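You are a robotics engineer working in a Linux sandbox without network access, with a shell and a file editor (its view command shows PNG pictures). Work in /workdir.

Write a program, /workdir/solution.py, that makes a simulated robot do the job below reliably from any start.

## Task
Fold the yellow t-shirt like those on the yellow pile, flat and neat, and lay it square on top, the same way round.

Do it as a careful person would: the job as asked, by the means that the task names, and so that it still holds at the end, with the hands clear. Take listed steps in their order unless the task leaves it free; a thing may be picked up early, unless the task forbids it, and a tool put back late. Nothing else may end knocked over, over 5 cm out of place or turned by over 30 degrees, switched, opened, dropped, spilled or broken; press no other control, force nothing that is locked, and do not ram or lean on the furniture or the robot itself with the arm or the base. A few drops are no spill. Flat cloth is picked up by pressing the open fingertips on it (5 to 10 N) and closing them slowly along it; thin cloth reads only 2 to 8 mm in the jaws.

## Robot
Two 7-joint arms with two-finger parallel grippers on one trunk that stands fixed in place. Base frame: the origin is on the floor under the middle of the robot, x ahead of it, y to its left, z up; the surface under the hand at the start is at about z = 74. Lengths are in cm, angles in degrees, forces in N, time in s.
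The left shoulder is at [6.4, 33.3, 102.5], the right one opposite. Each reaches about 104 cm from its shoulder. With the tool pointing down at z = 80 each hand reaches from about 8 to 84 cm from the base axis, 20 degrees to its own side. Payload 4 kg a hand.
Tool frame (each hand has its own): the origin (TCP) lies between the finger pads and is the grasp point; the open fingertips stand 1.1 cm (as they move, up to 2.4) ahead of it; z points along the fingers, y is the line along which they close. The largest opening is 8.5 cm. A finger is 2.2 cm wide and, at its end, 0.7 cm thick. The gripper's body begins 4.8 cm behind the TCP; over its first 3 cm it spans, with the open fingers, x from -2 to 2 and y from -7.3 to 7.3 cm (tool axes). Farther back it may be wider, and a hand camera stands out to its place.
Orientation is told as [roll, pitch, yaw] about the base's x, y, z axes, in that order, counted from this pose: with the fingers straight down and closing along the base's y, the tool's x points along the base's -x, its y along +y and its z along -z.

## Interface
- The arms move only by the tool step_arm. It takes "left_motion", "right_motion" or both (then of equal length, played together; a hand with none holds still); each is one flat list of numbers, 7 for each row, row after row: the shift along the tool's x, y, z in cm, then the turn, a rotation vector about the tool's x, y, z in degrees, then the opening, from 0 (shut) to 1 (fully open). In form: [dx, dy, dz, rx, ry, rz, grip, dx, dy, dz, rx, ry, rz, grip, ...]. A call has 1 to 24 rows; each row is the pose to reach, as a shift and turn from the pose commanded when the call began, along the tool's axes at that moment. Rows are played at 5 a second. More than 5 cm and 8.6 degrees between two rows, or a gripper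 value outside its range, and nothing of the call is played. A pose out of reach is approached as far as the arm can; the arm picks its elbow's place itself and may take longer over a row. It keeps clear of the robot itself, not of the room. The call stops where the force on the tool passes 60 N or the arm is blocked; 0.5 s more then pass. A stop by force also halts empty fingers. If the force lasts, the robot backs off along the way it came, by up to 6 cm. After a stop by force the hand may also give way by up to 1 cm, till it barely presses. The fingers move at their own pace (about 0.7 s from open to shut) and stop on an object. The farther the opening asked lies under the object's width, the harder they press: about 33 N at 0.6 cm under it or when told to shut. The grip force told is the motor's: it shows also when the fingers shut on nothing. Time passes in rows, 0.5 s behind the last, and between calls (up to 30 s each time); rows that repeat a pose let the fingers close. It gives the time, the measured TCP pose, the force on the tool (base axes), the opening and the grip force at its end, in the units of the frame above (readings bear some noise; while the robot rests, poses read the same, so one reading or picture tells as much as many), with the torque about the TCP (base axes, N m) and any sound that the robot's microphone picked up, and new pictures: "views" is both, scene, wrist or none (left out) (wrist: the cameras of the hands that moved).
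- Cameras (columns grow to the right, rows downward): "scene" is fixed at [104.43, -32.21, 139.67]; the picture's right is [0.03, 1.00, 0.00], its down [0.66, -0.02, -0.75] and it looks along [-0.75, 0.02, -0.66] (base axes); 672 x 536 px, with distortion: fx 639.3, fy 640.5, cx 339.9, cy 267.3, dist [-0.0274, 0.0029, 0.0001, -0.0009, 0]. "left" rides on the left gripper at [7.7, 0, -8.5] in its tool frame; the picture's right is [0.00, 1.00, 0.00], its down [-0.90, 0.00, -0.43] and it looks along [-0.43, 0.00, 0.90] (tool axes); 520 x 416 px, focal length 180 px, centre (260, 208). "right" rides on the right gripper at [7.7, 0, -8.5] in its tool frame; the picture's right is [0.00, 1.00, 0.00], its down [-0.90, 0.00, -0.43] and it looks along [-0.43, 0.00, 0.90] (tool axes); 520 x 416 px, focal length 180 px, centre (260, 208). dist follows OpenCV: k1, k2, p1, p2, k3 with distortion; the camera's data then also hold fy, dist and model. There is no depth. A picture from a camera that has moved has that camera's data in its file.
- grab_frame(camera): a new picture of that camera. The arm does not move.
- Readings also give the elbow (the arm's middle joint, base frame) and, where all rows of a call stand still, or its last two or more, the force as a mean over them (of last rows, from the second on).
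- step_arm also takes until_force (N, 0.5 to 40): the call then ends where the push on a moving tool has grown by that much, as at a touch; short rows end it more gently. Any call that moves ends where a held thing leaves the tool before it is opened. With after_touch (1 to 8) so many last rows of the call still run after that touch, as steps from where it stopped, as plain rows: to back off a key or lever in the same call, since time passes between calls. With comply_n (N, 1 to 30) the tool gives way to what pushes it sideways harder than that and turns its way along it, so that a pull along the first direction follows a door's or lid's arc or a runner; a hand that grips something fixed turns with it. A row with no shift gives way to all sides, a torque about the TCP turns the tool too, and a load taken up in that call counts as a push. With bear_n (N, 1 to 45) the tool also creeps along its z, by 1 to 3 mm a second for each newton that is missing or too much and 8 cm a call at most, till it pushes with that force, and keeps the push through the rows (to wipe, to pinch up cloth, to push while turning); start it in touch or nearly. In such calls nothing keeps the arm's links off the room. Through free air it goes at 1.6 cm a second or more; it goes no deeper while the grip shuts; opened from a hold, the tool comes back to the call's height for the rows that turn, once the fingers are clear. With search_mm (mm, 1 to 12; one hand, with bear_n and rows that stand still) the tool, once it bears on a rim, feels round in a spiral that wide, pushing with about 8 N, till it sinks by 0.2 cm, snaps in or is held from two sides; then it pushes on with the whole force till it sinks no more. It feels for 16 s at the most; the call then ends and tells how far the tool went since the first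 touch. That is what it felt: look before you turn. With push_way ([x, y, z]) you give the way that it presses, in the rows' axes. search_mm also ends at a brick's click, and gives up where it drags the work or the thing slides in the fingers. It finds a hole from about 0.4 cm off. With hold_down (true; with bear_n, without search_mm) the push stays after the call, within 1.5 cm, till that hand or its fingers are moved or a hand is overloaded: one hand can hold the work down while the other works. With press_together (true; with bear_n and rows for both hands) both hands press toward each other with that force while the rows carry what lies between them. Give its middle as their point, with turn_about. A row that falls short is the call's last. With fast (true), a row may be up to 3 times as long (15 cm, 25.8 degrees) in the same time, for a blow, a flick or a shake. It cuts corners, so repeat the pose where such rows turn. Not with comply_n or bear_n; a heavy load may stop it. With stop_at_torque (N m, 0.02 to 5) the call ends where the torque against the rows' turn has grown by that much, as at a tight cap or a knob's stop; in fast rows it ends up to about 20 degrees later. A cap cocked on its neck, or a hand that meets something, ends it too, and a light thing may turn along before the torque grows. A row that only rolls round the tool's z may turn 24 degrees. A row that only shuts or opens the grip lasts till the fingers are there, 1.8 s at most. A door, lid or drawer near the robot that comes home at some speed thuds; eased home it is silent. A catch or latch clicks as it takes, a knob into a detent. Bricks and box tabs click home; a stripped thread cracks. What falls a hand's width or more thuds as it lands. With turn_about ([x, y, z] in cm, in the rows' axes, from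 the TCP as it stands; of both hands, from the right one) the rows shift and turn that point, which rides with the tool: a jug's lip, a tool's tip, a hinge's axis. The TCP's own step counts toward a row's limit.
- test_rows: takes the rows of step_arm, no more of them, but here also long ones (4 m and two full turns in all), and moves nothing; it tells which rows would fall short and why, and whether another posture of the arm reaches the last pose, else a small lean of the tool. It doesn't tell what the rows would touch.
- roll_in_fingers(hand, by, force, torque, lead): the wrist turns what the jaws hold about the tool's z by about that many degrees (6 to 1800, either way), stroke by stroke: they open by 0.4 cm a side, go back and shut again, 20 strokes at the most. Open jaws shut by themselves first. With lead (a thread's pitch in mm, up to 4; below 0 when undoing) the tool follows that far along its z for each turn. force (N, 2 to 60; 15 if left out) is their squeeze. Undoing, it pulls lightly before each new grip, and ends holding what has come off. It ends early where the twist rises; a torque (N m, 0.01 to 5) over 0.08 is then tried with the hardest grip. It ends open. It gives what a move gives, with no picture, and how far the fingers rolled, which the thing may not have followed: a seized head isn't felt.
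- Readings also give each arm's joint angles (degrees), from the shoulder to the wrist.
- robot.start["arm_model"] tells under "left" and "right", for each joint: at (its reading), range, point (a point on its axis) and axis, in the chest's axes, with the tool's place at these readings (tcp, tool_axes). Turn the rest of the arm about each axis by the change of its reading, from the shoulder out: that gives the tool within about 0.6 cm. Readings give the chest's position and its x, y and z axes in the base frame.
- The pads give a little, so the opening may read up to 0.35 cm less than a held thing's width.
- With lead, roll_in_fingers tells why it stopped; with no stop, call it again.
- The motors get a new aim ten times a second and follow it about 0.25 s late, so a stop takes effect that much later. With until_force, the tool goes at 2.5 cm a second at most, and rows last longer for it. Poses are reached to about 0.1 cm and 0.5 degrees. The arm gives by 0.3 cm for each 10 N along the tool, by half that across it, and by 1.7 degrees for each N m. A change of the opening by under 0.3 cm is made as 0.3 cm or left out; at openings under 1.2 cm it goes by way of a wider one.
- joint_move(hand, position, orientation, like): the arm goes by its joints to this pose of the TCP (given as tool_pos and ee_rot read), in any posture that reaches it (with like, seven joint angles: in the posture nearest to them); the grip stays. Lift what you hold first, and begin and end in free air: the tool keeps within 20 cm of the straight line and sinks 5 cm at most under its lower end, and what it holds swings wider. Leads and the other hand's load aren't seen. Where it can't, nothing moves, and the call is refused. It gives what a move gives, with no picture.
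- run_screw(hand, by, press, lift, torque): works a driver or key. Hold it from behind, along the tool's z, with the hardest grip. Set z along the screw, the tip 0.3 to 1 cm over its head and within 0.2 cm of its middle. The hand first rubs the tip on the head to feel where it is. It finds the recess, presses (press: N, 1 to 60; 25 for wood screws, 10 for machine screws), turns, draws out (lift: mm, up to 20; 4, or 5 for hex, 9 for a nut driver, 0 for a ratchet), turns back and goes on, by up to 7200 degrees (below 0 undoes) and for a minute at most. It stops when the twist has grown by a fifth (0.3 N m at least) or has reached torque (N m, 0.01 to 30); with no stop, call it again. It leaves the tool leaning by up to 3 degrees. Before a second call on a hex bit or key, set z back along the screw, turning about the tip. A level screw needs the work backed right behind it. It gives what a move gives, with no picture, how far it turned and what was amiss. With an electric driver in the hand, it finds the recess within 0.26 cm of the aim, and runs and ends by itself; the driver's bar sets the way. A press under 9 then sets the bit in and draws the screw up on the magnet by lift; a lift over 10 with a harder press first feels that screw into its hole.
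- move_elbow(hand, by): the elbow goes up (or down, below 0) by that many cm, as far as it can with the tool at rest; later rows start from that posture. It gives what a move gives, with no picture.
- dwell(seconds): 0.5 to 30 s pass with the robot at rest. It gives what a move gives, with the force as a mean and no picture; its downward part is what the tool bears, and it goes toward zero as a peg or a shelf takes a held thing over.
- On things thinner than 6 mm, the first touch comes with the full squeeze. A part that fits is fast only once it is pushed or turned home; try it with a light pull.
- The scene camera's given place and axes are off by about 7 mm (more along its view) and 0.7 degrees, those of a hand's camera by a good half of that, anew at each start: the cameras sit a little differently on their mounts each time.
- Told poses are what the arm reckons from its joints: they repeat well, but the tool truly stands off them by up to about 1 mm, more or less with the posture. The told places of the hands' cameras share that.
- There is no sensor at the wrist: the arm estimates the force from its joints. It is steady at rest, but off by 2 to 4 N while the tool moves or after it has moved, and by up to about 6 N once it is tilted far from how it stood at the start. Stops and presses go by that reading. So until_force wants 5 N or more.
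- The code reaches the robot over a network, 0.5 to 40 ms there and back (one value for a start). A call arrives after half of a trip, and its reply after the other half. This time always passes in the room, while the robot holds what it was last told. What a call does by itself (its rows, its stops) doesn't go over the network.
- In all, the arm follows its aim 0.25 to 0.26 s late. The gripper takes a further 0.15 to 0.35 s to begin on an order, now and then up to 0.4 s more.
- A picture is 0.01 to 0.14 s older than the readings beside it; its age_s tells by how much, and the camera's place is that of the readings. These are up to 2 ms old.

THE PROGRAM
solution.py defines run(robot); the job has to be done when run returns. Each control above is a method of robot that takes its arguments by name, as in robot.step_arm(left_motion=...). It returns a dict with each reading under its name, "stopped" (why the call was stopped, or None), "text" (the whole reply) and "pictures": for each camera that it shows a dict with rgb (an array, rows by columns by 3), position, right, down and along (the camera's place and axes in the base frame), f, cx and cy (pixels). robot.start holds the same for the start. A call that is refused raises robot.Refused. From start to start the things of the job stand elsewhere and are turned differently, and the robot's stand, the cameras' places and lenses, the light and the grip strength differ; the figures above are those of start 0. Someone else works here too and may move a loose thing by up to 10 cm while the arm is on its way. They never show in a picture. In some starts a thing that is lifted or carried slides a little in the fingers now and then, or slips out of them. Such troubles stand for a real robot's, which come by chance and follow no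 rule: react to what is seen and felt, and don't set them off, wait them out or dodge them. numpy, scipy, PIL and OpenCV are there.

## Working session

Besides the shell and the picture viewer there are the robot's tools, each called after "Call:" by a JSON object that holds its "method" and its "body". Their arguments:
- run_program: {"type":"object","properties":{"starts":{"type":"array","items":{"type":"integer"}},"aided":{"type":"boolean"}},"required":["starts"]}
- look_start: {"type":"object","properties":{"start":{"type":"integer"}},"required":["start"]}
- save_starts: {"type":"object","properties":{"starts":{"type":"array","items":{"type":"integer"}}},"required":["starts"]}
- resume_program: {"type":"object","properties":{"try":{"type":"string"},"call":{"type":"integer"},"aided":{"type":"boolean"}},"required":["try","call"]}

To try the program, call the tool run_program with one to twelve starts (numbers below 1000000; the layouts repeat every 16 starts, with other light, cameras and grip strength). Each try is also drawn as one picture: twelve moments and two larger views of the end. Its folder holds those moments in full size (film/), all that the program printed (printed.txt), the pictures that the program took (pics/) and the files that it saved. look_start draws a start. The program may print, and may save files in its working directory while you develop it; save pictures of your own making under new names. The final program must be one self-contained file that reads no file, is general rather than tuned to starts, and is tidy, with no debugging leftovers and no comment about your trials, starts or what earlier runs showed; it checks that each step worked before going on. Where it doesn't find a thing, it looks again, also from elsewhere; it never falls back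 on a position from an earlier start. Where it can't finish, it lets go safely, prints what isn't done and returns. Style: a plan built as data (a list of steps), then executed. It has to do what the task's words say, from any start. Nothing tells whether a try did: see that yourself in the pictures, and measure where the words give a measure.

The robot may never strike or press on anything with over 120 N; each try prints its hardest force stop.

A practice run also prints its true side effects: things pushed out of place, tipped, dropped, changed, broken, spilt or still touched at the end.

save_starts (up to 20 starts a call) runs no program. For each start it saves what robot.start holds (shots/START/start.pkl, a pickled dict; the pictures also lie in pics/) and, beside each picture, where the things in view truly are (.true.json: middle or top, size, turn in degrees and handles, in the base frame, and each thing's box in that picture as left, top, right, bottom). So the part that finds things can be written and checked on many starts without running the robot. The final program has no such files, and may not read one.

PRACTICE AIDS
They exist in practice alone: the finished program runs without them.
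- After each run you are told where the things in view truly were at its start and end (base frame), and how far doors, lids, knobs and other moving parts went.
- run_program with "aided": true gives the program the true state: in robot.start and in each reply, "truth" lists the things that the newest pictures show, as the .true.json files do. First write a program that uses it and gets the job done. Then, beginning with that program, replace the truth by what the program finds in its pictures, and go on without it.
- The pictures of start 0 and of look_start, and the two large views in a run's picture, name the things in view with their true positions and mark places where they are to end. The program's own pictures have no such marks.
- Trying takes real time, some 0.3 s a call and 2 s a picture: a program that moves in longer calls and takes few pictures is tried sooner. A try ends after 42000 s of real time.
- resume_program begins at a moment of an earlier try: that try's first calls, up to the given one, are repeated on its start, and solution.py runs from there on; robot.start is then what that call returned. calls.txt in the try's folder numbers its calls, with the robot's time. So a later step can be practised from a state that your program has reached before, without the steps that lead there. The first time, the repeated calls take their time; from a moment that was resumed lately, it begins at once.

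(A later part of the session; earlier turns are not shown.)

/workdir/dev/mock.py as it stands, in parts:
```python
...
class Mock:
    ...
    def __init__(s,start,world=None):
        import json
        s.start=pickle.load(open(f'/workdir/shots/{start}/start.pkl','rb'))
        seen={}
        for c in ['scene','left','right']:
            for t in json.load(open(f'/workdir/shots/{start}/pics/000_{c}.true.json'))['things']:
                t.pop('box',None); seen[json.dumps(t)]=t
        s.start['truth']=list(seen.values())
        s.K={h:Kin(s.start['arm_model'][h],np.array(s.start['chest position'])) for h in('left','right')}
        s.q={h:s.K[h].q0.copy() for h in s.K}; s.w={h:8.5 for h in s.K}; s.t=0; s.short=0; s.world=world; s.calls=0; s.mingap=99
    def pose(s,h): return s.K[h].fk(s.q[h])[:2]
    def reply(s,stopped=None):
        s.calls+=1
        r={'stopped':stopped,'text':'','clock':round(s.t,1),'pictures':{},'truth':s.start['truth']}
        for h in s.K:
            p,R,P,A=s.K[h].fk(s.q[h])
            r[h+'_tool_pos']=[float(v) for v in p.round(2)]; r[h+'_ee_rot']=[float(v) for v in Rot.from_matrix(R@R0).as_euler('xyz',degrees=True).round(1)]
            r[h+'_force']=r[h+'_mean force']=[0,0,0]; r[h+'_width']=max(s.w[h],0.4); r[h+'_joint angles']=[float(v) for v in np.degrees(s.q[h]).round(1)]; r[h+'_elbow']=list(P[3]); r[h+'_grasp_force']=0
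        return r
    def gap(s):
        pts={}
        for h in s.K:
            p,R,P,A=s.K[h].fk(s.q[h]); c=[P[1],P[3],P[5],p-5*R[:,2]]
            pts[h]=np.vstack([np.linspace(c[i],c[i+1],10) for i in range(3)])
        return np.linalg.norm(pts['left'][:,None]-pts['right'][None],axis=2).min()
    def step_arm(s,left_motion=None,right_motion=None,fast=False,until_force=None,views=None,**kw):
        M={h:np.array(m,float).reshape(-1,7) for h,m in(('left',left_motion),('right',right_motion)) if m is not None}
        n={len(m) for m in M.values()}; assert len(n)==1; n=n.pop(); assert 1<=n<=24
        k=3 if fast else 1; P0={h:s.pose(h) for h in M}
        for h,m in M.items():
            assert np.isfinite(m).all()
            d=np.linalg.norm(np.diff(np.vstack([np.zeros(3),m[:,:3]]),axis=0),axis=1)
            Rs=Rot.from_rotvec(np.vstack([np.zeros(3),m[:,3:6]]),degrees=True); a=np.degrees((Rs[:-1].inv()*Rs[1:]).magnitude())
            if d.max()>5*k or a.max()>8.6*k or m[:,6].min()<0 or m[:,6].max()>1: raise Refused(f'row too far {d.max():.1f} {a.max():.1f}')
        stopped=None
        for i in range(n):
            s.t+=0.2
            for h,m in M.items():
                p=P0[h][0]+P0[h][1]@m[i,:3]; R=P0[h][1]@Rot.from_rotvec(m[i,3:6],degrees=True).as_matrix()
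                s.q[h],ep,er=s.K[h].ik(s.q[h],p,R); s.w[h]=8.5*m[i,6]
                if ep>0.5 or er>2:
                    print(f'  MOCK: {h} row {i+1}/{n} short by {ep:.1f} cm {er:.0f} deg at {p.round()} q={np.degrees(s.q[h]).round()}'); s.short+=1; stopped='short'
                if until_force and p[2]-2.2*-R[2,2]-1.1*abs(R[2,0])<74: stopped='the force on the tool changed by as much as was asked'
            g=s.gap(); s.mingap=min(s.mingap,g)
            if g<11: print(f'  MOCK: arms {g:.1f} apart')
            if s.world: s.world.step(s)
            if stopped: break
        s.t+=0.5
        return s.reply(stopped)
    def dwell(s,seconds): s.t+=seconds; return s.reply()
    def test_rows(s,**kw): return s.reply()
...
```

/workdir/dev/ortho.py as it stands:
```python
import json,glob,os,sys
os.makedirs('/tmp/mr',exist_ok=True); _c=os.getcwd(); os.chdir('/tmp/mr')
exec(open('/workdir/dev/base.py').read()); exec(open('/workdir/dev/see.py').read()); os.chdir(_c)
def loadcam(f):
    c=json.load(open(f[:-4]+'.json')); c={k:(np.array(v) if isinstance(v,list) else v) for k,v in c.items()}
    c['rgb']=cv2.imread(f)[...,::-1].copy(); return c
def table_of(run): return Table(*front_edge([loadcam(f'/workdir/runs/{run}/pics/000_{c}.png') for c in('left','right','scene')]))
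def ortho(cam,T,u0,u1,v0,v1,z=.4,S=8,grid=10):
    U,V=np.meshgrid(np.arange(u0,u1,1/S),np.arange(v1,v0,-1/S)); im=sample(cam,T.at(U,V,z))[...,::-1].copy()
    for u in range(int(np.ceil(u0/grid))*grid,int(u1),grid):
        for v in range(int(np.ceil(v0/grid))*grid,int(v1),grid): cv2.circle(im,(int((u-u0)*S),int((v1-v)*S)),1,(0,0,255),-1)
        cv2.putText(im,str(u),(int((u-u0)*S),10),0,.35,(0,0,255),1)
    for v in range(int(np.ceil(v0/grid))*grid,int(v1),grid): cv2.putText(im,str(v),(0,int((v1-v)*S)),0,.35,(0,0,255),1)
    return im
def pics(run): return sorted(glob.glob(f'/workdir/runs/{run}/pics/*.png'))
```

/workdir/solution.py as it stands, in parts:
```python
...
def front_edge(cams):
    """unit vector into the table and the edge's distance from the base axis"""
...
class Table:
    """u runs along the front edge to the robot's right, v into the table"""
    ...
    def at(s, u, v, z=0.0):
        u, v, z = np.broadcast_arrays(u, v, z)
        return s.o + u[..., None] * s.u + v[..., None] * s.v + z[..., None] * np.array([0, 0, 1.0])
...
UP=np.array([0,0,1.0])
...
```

View /workdir/pics/v.png

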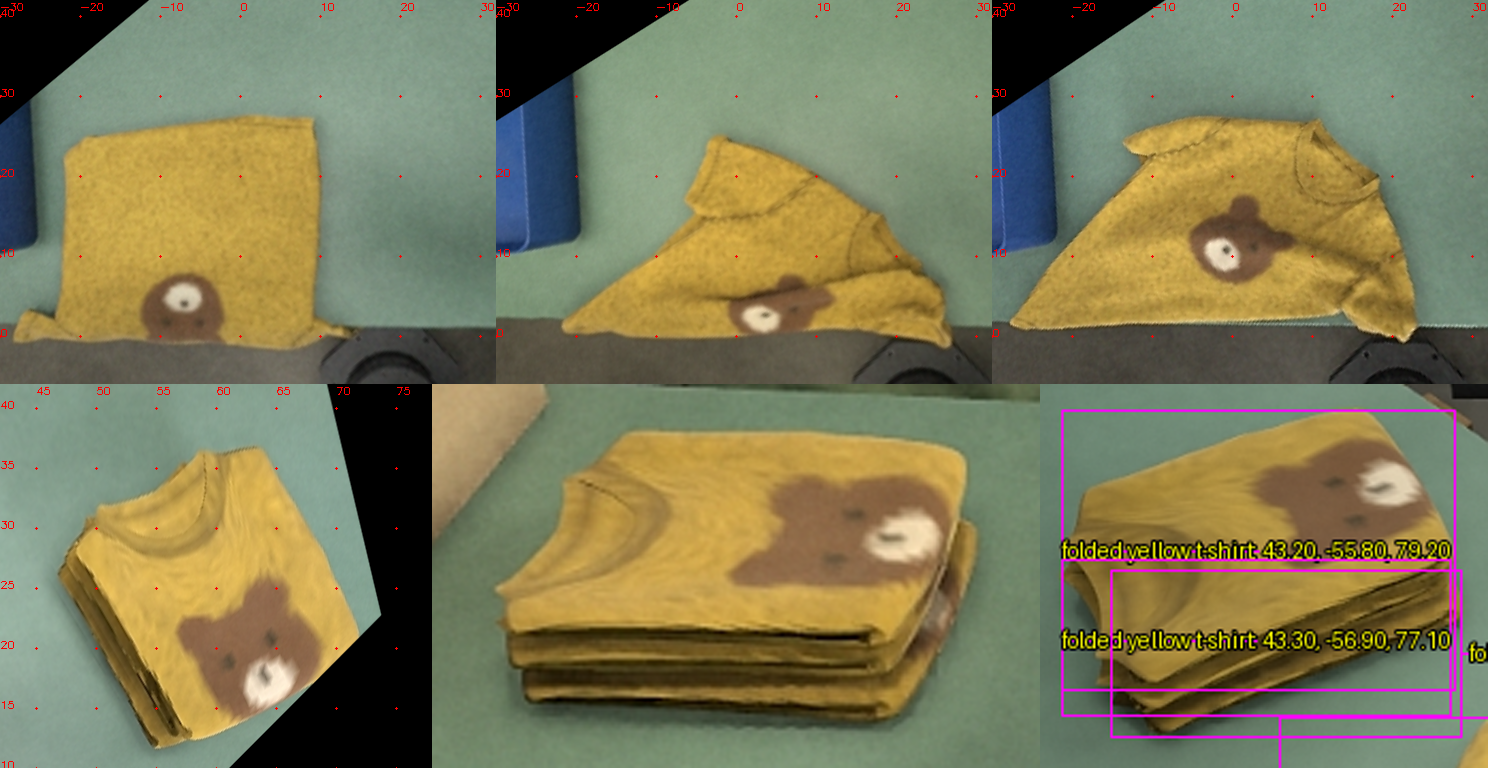

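```bash
cd /workdir
cat > dev/world.py <<'E'
"""Crude single-layer cloth for the mock (no self-collision): checks logic and directions only."""
import numpy as np, cv2, json
from scipy.spatial import Delaunay
HALF=[(0,0),(15.7,0),(15.7,29.5),(22,27.4),(26,35.6),(14.2,41.9),(5.3,44.8),(3,43.3),(0,42.8)]
POLY=np.array(HALF+[(-x,y) for x,y in HALF[-2:0:-1]])
class World:
    def __init__(s,m,T,seed=0,flat=None):
        s.T=T; s.rng=np.random.default_rng(seed); tr=m.start['truth']
        s.piles=[t for t in tr if t['name'].startswith('folded')]; s.pile=max(s.piles,key=lambda t:t['centre'][2])
        sh=[t for t in tr if t['name']=='yellow t-shirt'][0]; c=np.array(sh['centre']); s.uL=T.uv(c)[0]-39
        B=np.vstack([np.linspace(a,b,max(1,round(np.linalg.norm(b-a)/2.4)),endpoint=False) for a,b in zip(POLY,np.roll(POLY,-1,0))])
        G=np.array([(x+1.2*(j%2),y) for j,y in enumerate(np.arange(0,46,2.1)) for x in np.arange(-27.6,27,2.4)])
        P32=POLY.astype(np.float32); G=G[[cv2.pointPolygonTest(P32,tuple(map(float,g)),True)>1.2 for g in G]]
        s.X=X=np.vstack([B,G]); F=Delaunay(X).simplices
        s.F=F=F[[cv2.pointPolygonTest(P32,tuple(map(float,X[f].mean(0))),True)>0.2 for f in F]]
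        E=np.unique(np.sort(np.vstack([F[:,[0,1]],F[:,[1,2]],F[:,[0,2]]]),1),axis=0)
        cols=[]; 
        for e in E[s.rng.permutation(len(E))]:
            for used,l in cols:
                if e[0] not in used and e[1] not in used: used|=set(e); l.append(e); break
            else: cols.append((set(e),[e]))
        s.cols=[(np.array(l)[:,0],np.array(l)[:,1],np.linalg.norm(X[np.array(l)[:,0]]-X[np.array(l)[:,1]],axis=1)) for _,l in cols]
        D=np.linalg.norm(X[:,None]-X[None],axis=2); s.D=D
        s.bi,s.bj=np.where(np.triu((D>3.6)&(D<5.2))); s.bl=D[s.bi,s.bj]
        nk=(np.array(sh['neck'])-c)[:2]; nk/=np.linalg.norm(nk); R=np.array([[nk[1],-nk[0]],nk])
        Y=X-[0,22]; r=np.linalg.norm(Y,axis=1)[:,None]; k=.36+.2*np.exp(-np.linalg.norm(X-[5.3,44.8],axis=1)[:,None]/5)
        s.P=np.c_[c[:2]+(Y*k)@R,76+2*np.sin(X[:,0]*.8)*np.cos(X[:,1]*.7)]
        s.V=s.P*0; s.held={}; s.layer=np.zeros(len(X)); s.k=0; s.last={}; s.frozen=True
        if flat is not None: s.P=flat(X); s.frozen=False
        s.key=[int(np.argmin(np.linalg.norm(X-p,axis=1))) for p in ((-15.7,0),(15.7,0),(26,35.6),(-26,35.6),(0,42.8))]
    def ground(s,P):
        uv=s.T.uv(P); g=np.where(uv[:,1]>1.2,74.1,1.0); g=np.where(P[:,2]<71,1.0,g)
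        c=np.array(s.pile['centre']); a=np.radians(s.pile['yaw']); d=P[:,:2]-c[:2]
        on=(np.abs(d@[np.cos(a),np.sin(a)])<10.5)&(np.abs(d@[-np.sin(a),np.cos(a)])<12.5)&(P[:,2]>78)
        return np.where(on,80.3,g)
    def step(s,m):
        tips={}
        for h in('left','right'):
            p,R=m.pose(h); tips[h]=t=p+R[:,2]*2.0
            if m.w[h]<0.6 and h not in s.held:
                d=np.linalg.norm((s.P-t)*[1,1,.4],axis=1); i=np.where(d<min(2.4,d.min()+.9))[0]
                s.held[h]=(i,(s.P[i]-t)*.5); s.frozen&=len(i)==0
            if m.w[h]>1.5: s.held.pop(h,None)
        if s.frozen or (not s.held and np.abs(s.V).max()<2): s.last=tips; return
        n=14; dt=.02; P=s.P
        for k in range(n):
            s.V=s.V*.9; s.V[:,2]-=981*dt*.5; Q=P+s.V*dt; g=s.ground(P); pen=np.maximum(g-Q[:,2],0)
            d=Q[s.bj]-Q[s.bi]; l=np.linalg.norm(d,axis=1)+1e-9; c=d*(np.minimum(l-s.bl,0)/l*.004)[:,None]
            for a in range(3): Q[:,a]+=np.bincount(s.bi,c[:,a],len(Q))-np.bincount(s.bj,c[:,a],len(Q))
            for it in range(4):
                for h,(i,off) in s.held.items():
                    if len(i):
                        t=s.last.get(h,tips[h])+(tips[h]-s.last.get(h,tips[h]))*(k+1)/n; Q[i]=t+off
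                        r=Q-t; l=np.linalg.norm(r,axis=1)+1e-9; L=s.D[i].min(0)+1.2; Q-=r*(np.maximum(l-L,0)/l)[:,None]
                for i,j,L in s.cols:
                    d=Q[j]-Q[i]; l=np.sqrt((d*d).sum(1))+1e-9; c=d*((l-L)/l*.5)[:,None]; Q[i]+=c; Q[j]-=c
            on=Q[:,2]<g; d=(Q-P)[:,:2]; l=np.linalg.norm(d,axis=1)+1e-9
            Q[:,:2]-=d*(on*np.minimum(1,.7*np.maximum(pen,g-Q[:,2])/l))[:,None]; Q[:,2]=np.maximum(Q[:,2],g)
            s.V=(Q-P)/dt; P=Q
        s.P=P; s.k+=1; s.layer[P[:,2]>g+.8]=s.k; s.last=tips
    def truth(s):
        K=s.P[s.key].round(1).tolist()
        return [{'name':'yellow t-shirt','centre':s.P.mean(0).round(1).tolist(),'own_corners':K[:4],'neck':K[4],'top_z':s.P[:,2].max(),'lies_open':0}]+s.piles
    def width(s,h,w): return 0.36 if h in s.held and len(s.held[h][0]) else w
    def paint(s,im,cam,P,X,F,order):
        d=P-cam['position']; z=d@cam['along']; uv=np.c_[d@cam['right'],d@cam['down']]/np.maximum(z,.1)[:,None]*cam['f']+[cam['cx'],cam['cy']]
        for f in F[order]:
            if z[f].min()<3: continue
            n=np.cross(P[f[1]]-P[f[0]],P[f[2]]-P[f[0]]); e1,e2=X[f[1]]-X[f[0]],X[f[2]]-X[f[0]]
            front=(n@(cam['position']-P[f[0]]))*(e1[0]*e2[1]-e1[1]*e2[0])>0; c=X[f].mean(0); col=(200,160,50)
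            if front and (np.hypot(c[0],c[1]-26)<5 or np.hypot(abs(c[0])-3.6,c[1]-30.8)<1.7): col=(130,88,55)
            if front and np.hypot(c[0],c[1]-23.8)<2.1: col=(220,205,175)
            cv2.fillConvexPoly(im,(uv[f]*16).astype(np.int32),col,cv2.LINE_8,4)
    def render(s,cam):
        x,y=np.meshgrid((np.arange(520)-260)/180.5,(np.arange(416)-208)/180.5)
        d=cam['along']+x[...,None]*cam['right']+y[...,None]*cam['down']; t=(74-cam['position'][2])/np.minimum(d[...,2],-1e-3)
        uv=s.T.uv(cam['position']+t[...,None]*d); im=np.zeros((416,520,3),np.uint8)+np.uint8([80,76,70])
        im[(uv[...,1]>1.2)&(uv[...,1]<78)&(uv[...,0]>s.uL-26)&(uv[...,0]<s.uL+104)]=(120,160,135)
        im[(uv[...,1]>9)&(uv[...,1]<42)&(uv[...,0]>s.uL-24)&(uv[...,0]<s.uL)]=(40,70,160)
        c=np.array(s.pile['centre']); a=np.radians(s.pile['yaw']); ex=np.array([np.cos(a),np.sin(a),0]); ey=np.array([-ex[1],ex[0],0])
        X=s.X.copy(); F=s.F[(np.abs(X[s.F].mean(1)[:,0])<9.9)&(X[s.F].mean(1)[:,1]>21.4)]; X[:,0]=X[:,0].clip(-9.45,9.45); X[:,1]=X[:,1].clip(21.9,None)
        for z in (74.5,76,77.5,79,80.2): s.paint(im,cam,np.array([c[0],c[1],z])+X[:,:1]*ex+(X[:,1:]-33.35)*ey,s.X,F,np.arange(len(F)))
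        s.paint(im,cam,s.P+[0,0,.2],s.X,s.F,np.argsort(s.layer[s.F].mean(1)+s.P[s.F,2].mean(1)))
        im[335:]=25; im[240:,:180]=25; im[240:,340:]=25
        return cv2.GaussianBlur(im,(0,0),.6)
    def top(s):
        cam=dict(position=s.T.at(15,25,75),right=s.T.u,down=-s.T.v,along=np.array([0,0,-1.]),f=180.5,cx=260,cy=208)
        return s.render(cam)[130:290,120:400]
E
python3 - <<'E'
s=open('/workdir/dev/mock.py').read()
s=s.replace("'truth':s.start['truth']}","'truth':s.world.truth() if s.world else s.start['truth']}")
s=s.replace("r[h+'_force']=r[h+'_mean force']=[0,0,0]; r[h+'_width']=max(s.w[h],0.4)","r[h+'_force']=r[h+'_mean force']=[0,0,round(s.push(h),1)]; r[h+'_width']=s.world.width(h,s.w[h]) if s.world else max(s.w[h],0.4)")
s=s.replace("    def gap(s):","""    def push(s,h):
        p,R=s.pose(h); sn=0.637-(8.5-s.w[h])/2/5.715; t=p+R[:,2]*(1.1+5.715*(np.sqrt(1-sn*sn)-0.771)); z=t[2]-1.1*abs(R[2,0])-(s.w[h]/2+.7)*abs(R[2,1])
        g=s.world.ground(np.array([[t[0],t[1],99.]]))[0]+.3 if s.world else 74.4
        box=p-8*R[:,2]-6.2*R[:,0]; cam=p-8.5*R[:,2]+9*R[:,0]
        if g>70 and min(box[2],cam[2])<74.7: print('  MOCK: gripper body at the table',h)
        F=max(0,(g-z)*20)
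        if F>30: print(f'  MOCK: {h} presses {F:.0f} N')
        return F
    def gap(s):""")
s=s.replace("if until_force and p[2]-2.2*-R[2,2]-1.1*abs(R[2,0])<74:","if s.push(h)>(until_force or 1e9)/2:")
s=s.replace("            s.t+=0.2\n","            qs={h:s.q[h].copy() for h in M}\n")
s=s.replace("            g=s.gap();","            s.t+=max(0.2,max(np.degrees(np.abs(s.q[h]-qs[h]).max()) for h in M)/50)\n            g=s.gap();")
s=s.replace("        s.t+=0.5\n","        s.t+=0.5\n        if s.world: s.world.step(s); s.world.step(s); s.film.append(s.world.top())\n")
s=s.replace("s.mingap=99","s.mingap=99; s.film=[]")
open('/workdir/dev/mock.py','w').write(s)
E
cat > dev/mockrun.py <<'E'
import sys,runpy,os,numpy as np,cv2
sys.path.insert(0,'/workdir/dev'); from mock import Mock; from world import World
exec(open('/workdir/dev/ortho.py').read())
for k in map(int,sys.argv[1:]):
    os.makedirs(f'/tmp/mr/{k}',exist_ok=True); os.chdir(f'/tmp/mr/{k}')
    m=Mock(k%16); m.world=World(m,Table(*front_edge(list(m.start['pictures'].values()))),k); m.start['truth']=m.world.truth()
    try: runpy.run_path('/workdir/solution.py')['run'](m)
    finally:
        print(k,'time',round(m.t),'calls',m.calls,'short',m.short,'gap',round(m.mingap))
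        F=[f for i,f in enumerate(m.film) if i==0 or np.abs(f.astype(int)-m.film[i-1]).mean()>.25]
        while len(F)%5: F.append(F[0]*0)
        cv2.imwrite(f'/tmp/mr/{k}/film.png',np.vstack([np.hstack(F[i:i+5]) for i in range(0,len(F),5)])[...,::-1])
E
```

```text
(no output)
```

```bash
cd /workdir; ls; ls dev runs; wc -l dev/*.py
```

```text
dev
pics
runs
shots
solution.py
start0
dev:
base.py
e2.py
lib.py
mock.py
mockrun.py
ortho.py
see.py
sheet.py
t1.py
topmap.py
world.py

runs:
002_start10
003_start10
003_start11
003_start2
003_start3
004_start1
004_start10
004_start11
004_start12
004_start13
004_start14
004_start2
004_start3
004_start4
004_start7
004_start8
004_start9
   97 dev/base.py
   47 dev/e2.py
   68 dev/lib.py
  100 dev/mock.py
   12 dev/mockrun.py
   15 dev/ortho.py
   52 dev/see.py
   12 dev/sheet.py
   15 dev/t1.py
   32 dev/topmap.py
   88 dev/world.py
  538 total
```

```bash
cd /workdir; cat dev/base.py dev/see.py dev/lib.py
```

```text
import numpy as np, cv2, time, pickle
LOG=open('log.txt','w')
def log(*a): print(*a,file=LOG,flush=True)
from scipy.spatial.transform import Rotation as Rot, Slerp
R0 = np.diag([-1.0, 1.0, -1.0]); R1 = np.diag([1.0, -1.0, -1.0])
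SH={'left':np.array([6.2,33.1,102.5]),'right':np.array([6.2,-33.1,102.5])}
def rot_of(rpy): return Rot.from_euler('xyz', rpy, degrees=True).as_matrix() @ R0
def rpy_of(R): return Rot.from_matrix(R @ R0).as_euler('xyz', degrees=True)
def tool(head=0.0, lean=0.0, spin=0.0):
    return Rot.from_euler('ZYZ', [head, -lean, spin], degrees=True).as_matrix() @ R1
def bearing(h,p): return float(np.degrees(np.arctan2(p[1]-SH[h][1],p[0]-SH[h][0])))
def stretch(h,p,R): return float(np.linalg.norm(np.array(p)-31*R[:,2]-SH[h]))
def need_lean(h,p,head=None,lim=71.0):
    head=bearing(h,p) if head is None else head
    for l in range(0,120,2):
        if stretch(h,p,tool(head,l))<=lim: return l
    return None
def strain(h,p,Z):
    """>0 where the arm cannot hold the tool at p along Z (n,3)"""
    w=np.asarray(p)-31*Z-SH[h]; d=np.linalg.norm(w,axis=-1)
    a=np.arctan2(w[...,2],np.hypot(w[...,0],w[...,1]))-np.arccos(np.clip((d*d+31.4**2-42.1**2)/(2*d*31.4),-1,1))
    b=np.arctan2(w[...,1],w[...,0]); fore=np.stack([np.cos(a)*np.cos(b),np.cos(a)*np.sin(b),np.sin(a)],-1)
    bend=np.degrees(np.arccos(np.clip((fore*Z).sum(-1),-1,1)))
    return np.maximum(np.maximum(d-71.8,29-d),(bend-111)/3)
def ease(h,p,R):
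    if strain(h,p,R[:,2])<=0: return R
    b=np.radians(bearing(h,p)); angs=np.arange(-90,90,.25)
    Q=Rot.from_rotvec(np.outer(angs,[np.sin(b),-np.cos(b),0]),degrees=True)
    i=np.argmin(np.maximum(strain(h,p,Q.apply(R[:,2])),0)*1000+np.abs(angs))
    return Q[i].as_matrix()@R
def tip(w): 
    s=0.637-(8.5-w)/2/5.715
    return 1.1+5.715*(np.sqrt(1-s*s)-0.771)
class Arms:
    def __init__(s, robot):
        s.robot = robot; s.state = dict(robot.start); s.grip = {h: (1.0 if s.state[h+'_width']>8 else 0.0 if s.state[h+'_width']<1.5 else s.state[h+'_width']/8.5) for h in ('left','right')}
        s.n=0; s.t=time.time(); s.c=s.state['clock']; s.truth=None
        s.note_truth(robot.start)
    def note_truth(s,r):
        for t in r.get('truth',[]):
            if t['name']=='yellow t-shirt': s.truth=t
    def pos(s, h): return np.array(s.state[h + '_tool_pos'], float)
    def rot(s, h): return rot_of(s.state[h + '_ee_rot'])
    def note(s, r):
        s.state.update(r); s.n+=1
        return r
    def play(s, paths, **kw):
        n = len(next(iter(paths.values())))
        for i in range(0, n, 24):
            a = {}
            for h, p in paths.items():
                p0, Q = s.pos(h), s.rot(h); rows = []
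                for q, R, g in p[i:i + 24]:
                    rows += list(Q.T @ (q - p0)) + list(Rot.from_matrix(Q.T @ R).as_rotvec(degrees=True)) + [g]
                    s.grip[h] = g
                a[h + '_motion'] = [float(v) for v in rows]
            r = s.note(s.robot.step_arm(**a, **kw))
            if r['stopped']: log('STOP', r['stopped'][:110]); break
        return r
    def legs(s, ways, step=None, hold=0, free=False, **kw):
        """ways: list of {hand:(pos,R,grip)}; None keeps"""
        step=step or (14.5 if kw.get('fast') else 4.8); turn=24 if kw.get('fast') else 8.0
        hands={h for w in ways for h in w if h in SH}
        cur={h:(s.pos(h),s.rot(h),s.grip[h]) for h in hands}; P={h:[] for h in hands}
        for w in ways:
            ts=np.linspace(0,1,41); F={}; cost=np.full(40,w.get('n',1)/40*.999)
            for h in hands:
                g=tuple(w.get(h,()))+(None,)*3; p0,Q,g0=cur[h]
                q=p0 if g[0] is None else np.array(g[0],float); R=Q if g[1] is None else g[1]; gr=g0 if g[2] is None else g[2]
                v=Rot.from_matrix(R@Q.T).as_rotvec()
                Rs=Rot.from_matrix([Q]+[ease(h,p0+t*(q-p0),Rot.from_rotvec(t*v).as_matrix()@Q) for t in ts[1:]])
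                cost=np.maximum(cost,np.maximum(np.linalg.norm(q-p0)/40/w.get('step',step),np.degrees((Rs[1:]*Rs[:-1].inv()).magnitude())/turn))
                F[h]=p0,q,Slerp(ts,Rs),g0,gr; cur[h]=q,Rs[-1].as_matrix(),gr
            cum=np.r_[0,np.cumsum(cost)]; n=int(np.ceil(cum[-1]))
            for t in np.clip(np.interp(np.arange(1,n+1)/n*cum[-1],cum,ts),0,1):
                for h,(p0,q,S,g0,gr) in F.items(): P[h].append((p0+t*(q-p0),S(t).as_matrix(),float(np.clip(g0+t*(gr-g0),0,1))))
        for h in hands: P[h]+=[P[h][-1]]*hold
        return s.play(P,**kw)
    def move(s, **kw):
        return s.legs([{h: kw.pop(h) for h in ('left', 'right') if h in kw}],**kw)
    def show(s, tag='', hands=('left','right')):
        st=s.state
        log(f"[{s.n}] {tag} t={st['clock']} (+{st['clock']-s.c:.1f}s, real {time.time()-s.t:.0f}s)", *[f"\n    {h[0]}: {st[h+'_tool_pos']} {st[h+'_ee_rot']} F{st[h+'_force']} w{st[h+'_width']} q{[round(q) for q in st[h+'_joint angles']]}" for h in hands])
        s.t=time.time(); s.c=st['clock']
    def snap(s, cam):
        r = s.robot.grab_frame(camera=cam); s.n+=1
        s.note_truth(r); c=dict(r['pictures'][cam])
        for k in ('position','right','down','along'): c[k]=np.array(c[k],float)
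        return c
    def tell(s):
        t=s.truth; log('   truth',t['own_corners'],'neck',t['neck'],'open',t['lies_open'],'top',t['top_z'])
    def turn_out(s,h,p,lean,grip=None):
        """go to the camera-outside posture the way that brings joint 7 to its middle"""
        q7=s.state[h+'_joint angles'][6]
        m=s.robot.start['arm_model'][h]; sg=np.sign(np.dot(m['axis'][6],m['tool_axes'][2]))
        mid=Rot.from_rotvec([0,0,-q7*0.6*sg],degrees=True).as_matrix()
        return [{h:((s.pos(h)+p)/2,s.rot(h)@mid,grip)},{h:(p,tool(bearing(h,p),lean),grip)}]
TABLE_Z = 74.0
def project(cam, P):
    d = np.asarray(P, float) - cam['position']
    z = d @ cam['along']; z = np.where(z > 1, z, np.nan)
    x, y = d @ cam['right'] / z, d @ cam['down'] / z
    if 'dist' in cam:
        k1, k2, p1, p2, k3 = cam['dist']; r = x * x + y * y
        k = np.where(r < 1, 1 + k1 * r + k2 * r * r + k3 * r ** 3, np.nan)
        x, y = x * k + 2 * p1 * x * y + p2 * (r + 2 * x * x), y * k + p1 * (r + 2 * y * y) + 2 * p2 * x * y
    return np.nan_to_num(np.stack([cam['f'] * x + cam['cx'], cam.get('fy', cam['f']) * y + cam['cy']], -1), nan=-99.0)
def sample(cam, P, image=None):
    uv = project(cam, P).astype(np.float32)
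    return cv2.remap(cam['rgb'] if image is None else image, uv[..., 0], uv[..., 1], cv2.INTER_LINEAR)
def channels(rgb):
    return cv2.GaussianBlur(rgb.astype(np.float32), (0, 0), 0.7).transpose(2, 0, 1)
def is_green(rgb):
    r, g, b = channels(rgb)
    return (g > 1.08 * r) & (g > 1.02 * b) & (g > 60) & (b > 0.88 * r)
def is_warm(rgb):
    r, g, b = channels(rgb)
    return (r > 0.97 * g) & (r - b > 0.3 * r) & (r > 35)
def is_yellow(rgb):
    r, g, b = channels(rgb)
    return (r > 0.97 * g) & (r - b > 0.45 * r) & (g - b > 0.55 * (r - b)) & (r > 45)
def largest(mask):
    n, lab, st, _ = cv2.connectedComponentsWithStats(mask.astype(np.uint8))
    return lab == 1 + np.argmax(st[1:, 4]) if n > 1 else mask & False
def disc(r): return cv2.getStructuringElement(cv2.MORPH_ELLIPSE, (2 * r + 1, 2 * r + 1))
def opened(m, r): return cv2.morphologyEx(m.astype(np.uint8), cv2.MORPH_OPEN, disc(r)) > 0
def closed(m, r): return cv2.morphologyEx(m.astype(np.uint8), cv2.MORPH_CLOSE, disc(r)) > 0
def front_edge(cams):
    """unit vector into the table and the edge's distance from the base axis"""
    X, Y = np.meshgrid(np.arange(0, 130, 0.5), np.arange(-120, 100, 0.5), indexing='ij')
    P = np.stack([X, Y, np.full_like(X, TABLE_Z)], -1)
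    top = largest(opened(np.any([sample(c, P, is_green(c['rgb']).astype(np.uint8)) > 0 for c in cams], 0), 3))
    rim = P[top & ~(cv2.erode(top.astype(np.uint8), disc(1)) > 0)][:, :2]
    best = (0,)
    for a in np.radians(np.arange(-80, 80, 0.25)):
        n = np.array([np.cos(a), np.sin(a)]); d = rim @ n; near = np.percentile(d, 3)
        best = max(best, ((np.abs(d - near - 0.5) < 0.8).sum(), a, near + 0.5))
    return np.array([np.cos(best[1]), np.sin(best[1])]), best[2]
class Table:
    """u runs along the front edge to the robot's right, v into the table"""
    def __init__(s, n, d):
        s.v = np.r_[n, 0]; s.u = np.array([n[1], -n[0], 0]); s.o = s.v * d + [0, 0, TABLE_Z]
        s.o = s.o + s.u * ((SH['left'] - s.o) @ s.u)
    def at(s, u, v, z=0.0):
        u, v, z = np.broadcast_arrays(u, v, z)
        return s.o + u[..., None] * s.u + v[..., None] * s.v + z[..., None] * np.array([0, 0, 1.0])
    def uv(s, p): 
        d = np.asarray(p, float)[..., :2] - s.o[:2]
        return np.stack([d @ s.u[:2], d @ s.v[:2]], -1)
UP=np.array([0,0,1.0])
CAM=np.array([7.7,0,-8.5])
def reach_pose(h,p,least=0,most=100,head=None,lim=70.5):
    head=bearing(h,p) if head is None else head
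    for l in range(least,most+1,1):
        if stretch(h,p,tool(head,l))<=lim: break
    return np.array(p,float),tool(head,l)
def down_view(h,target,height=46):
    head=bearing(h,target); d=np.array([np.cos(np.radians(head)),np.sin(np.radians(head)),0])
    for l in range(12,70,2):
        R=tool(head,l); p=target+UP*height-d*height*np.tan(np.radians(l-8))-R@CAM
        if stretch(h,p,R)<=69.5: break
    return p,R,1.0
def side_view(h,eye,target):
    back=(SH[h]-eye)*[1,1,0]; back/=np.linalg.norm(back)
    for k in range(0,40):
        d=target-(eye+k*back); head=np.degrees(np.arctan2(d[1],d[0])); l=np.degrees(np.arctan2(np.hypot(*d[:2]),-d[2]))+8
        R=tool(head,l); p=eye+k*back-R@CAM
        if stretch(h,p,R)<68: break
    return p,R,1.0
def lean_of(R): return np.arccos(np.clip(-R[2,2],-1,1))
def contact_tcp(p,R,w):
    """TCP that puts the fingertips' lowest edge on point p"""
    l=lean_of(R); x=R[:,0]*np.sign(R[2,0]+1e-9)
    return p-R[:,2]*tip(w)+x*1.1*min(1,l/0.1)
def pinch_pose(h,p,w,head=None):
    head=bearing(h,p) if head is None else head
    for l in range(0,56):
        R=tool(head,l); q=contact_tcp(p,R,w)
        if stretch(h,q+UP*5,R)<=71: break
    return q,R
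def pile_box(p):
    c=np.array(p['centre']); a=np.radians(p['yaw']); x=np.array([np.cos(a),np.sin(a),0]); y=np.array([-x[1],x[0],0])
    return np.array([[*(c+i*11.5*x+j*13.5*y)[:2],z] for i in(-1,1) for j in(-1,1) for z in (74,81)])
class Job(Arms):
    def setup(s,T=None):
        st=s.robot.start
        s.T=T=Table(*front_edge(list(st['pictures'].values()))) if T is None else T
        s.pile=max([t for t in st['truth'] if t['name'].startswith('folded')],key=lambda t:t['centre'][2])
        s.uR=T.uv(pile_box(s.pile))[:,0].min(); s.uL=T.uv(s.truth['centre'])[0]-39
    def cloth(s,cam,res=.25):
        m=is_warm(cam['rgb']).astype(np.uint8)*255
        uv=project(cam,pile_box(s.pile))
        if (uv>-99).all(): cv2.fillConvexPoly(m,cv2.convexHull(uv.astype(np.int32)),0)
        U,V=np.meshgrid(np.arange(s.uL-5,s.uR+12,res),np.arange(-1,60,res),indexing='ij')
        M=largest(opened(sample(cam,s.T.at(U,V,.5),m)>127,1))
        return np.c_[U[M],V[M]]
    def pinch(s,h,uv,w=4.0,rows=3,high=1.0,head=None,press=.2):
        p=s.T.at(*uv); q,R=pinch_pose(h,p,w,head)
        s.legs([{h:(q+UP*(7+high),R,w/8.5)},{h:(q+UP*(high+.5),),'step':4}],fast=True); 
        s.move(**{h:(q-UP*.8,R)},step=.5,until_force=6,); z=s.pos(h)[2]-q[2]
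        F=s.state[h+'_force'][2]
        s.legs([{h:(s.pos(h)-UP*(press+.1),R,0),'n':rows}],hold=1)
        log(f'   pinch {h} at {np.round(uv,1)} lean {np.degrees(lean_of(R)):.0f} touch dz {z:.2f} F {F} -> {s.state[h+"_force"][2]} width {s.state[h+"_width"]} gf {s.state[h+"_grasp_force"]}')
    def shake(s,h,style):
        p=s.pos(h); R=s.rot(h)
        if style=='v': ways=[{h:(p+UP*dz,)} for dz in (4,-10,4,-10,4,-10,0,0,0)]
        elif style=='h': ways=[{h:(p+s.T.u*d,)} for d in (7,-7,7,-7,7,-7,0,0,0)]
        elif style=='v2': ways=[{h:(p+UP*dz,)} for dz in (4,-10,-24,-10,4,-10,-24,-10,0,0,0)]
        else: return
        s.legs(ways,fast=True,step=14.8)
    def drop_of(s,cam,p):
        """how far the cloth hangs under p"""
        d=p-cam['position']; e=np.cross(UP,d); e/=np.linalg.norm(e)
        Aa,Z=np.meshgrid(np.arange(-16,16,.4),np.arange(0,p[2]-73,.4))
        M=sample(cam,p+Aa[...,None]*e-Z[...,None]*UP,is_yellow(cam['rgb']).astype(np.uint8)*255)>127
        M=largest(closed(opened(M,1),2))
        return float(Z[M].max()) if M.any() else 0.
```

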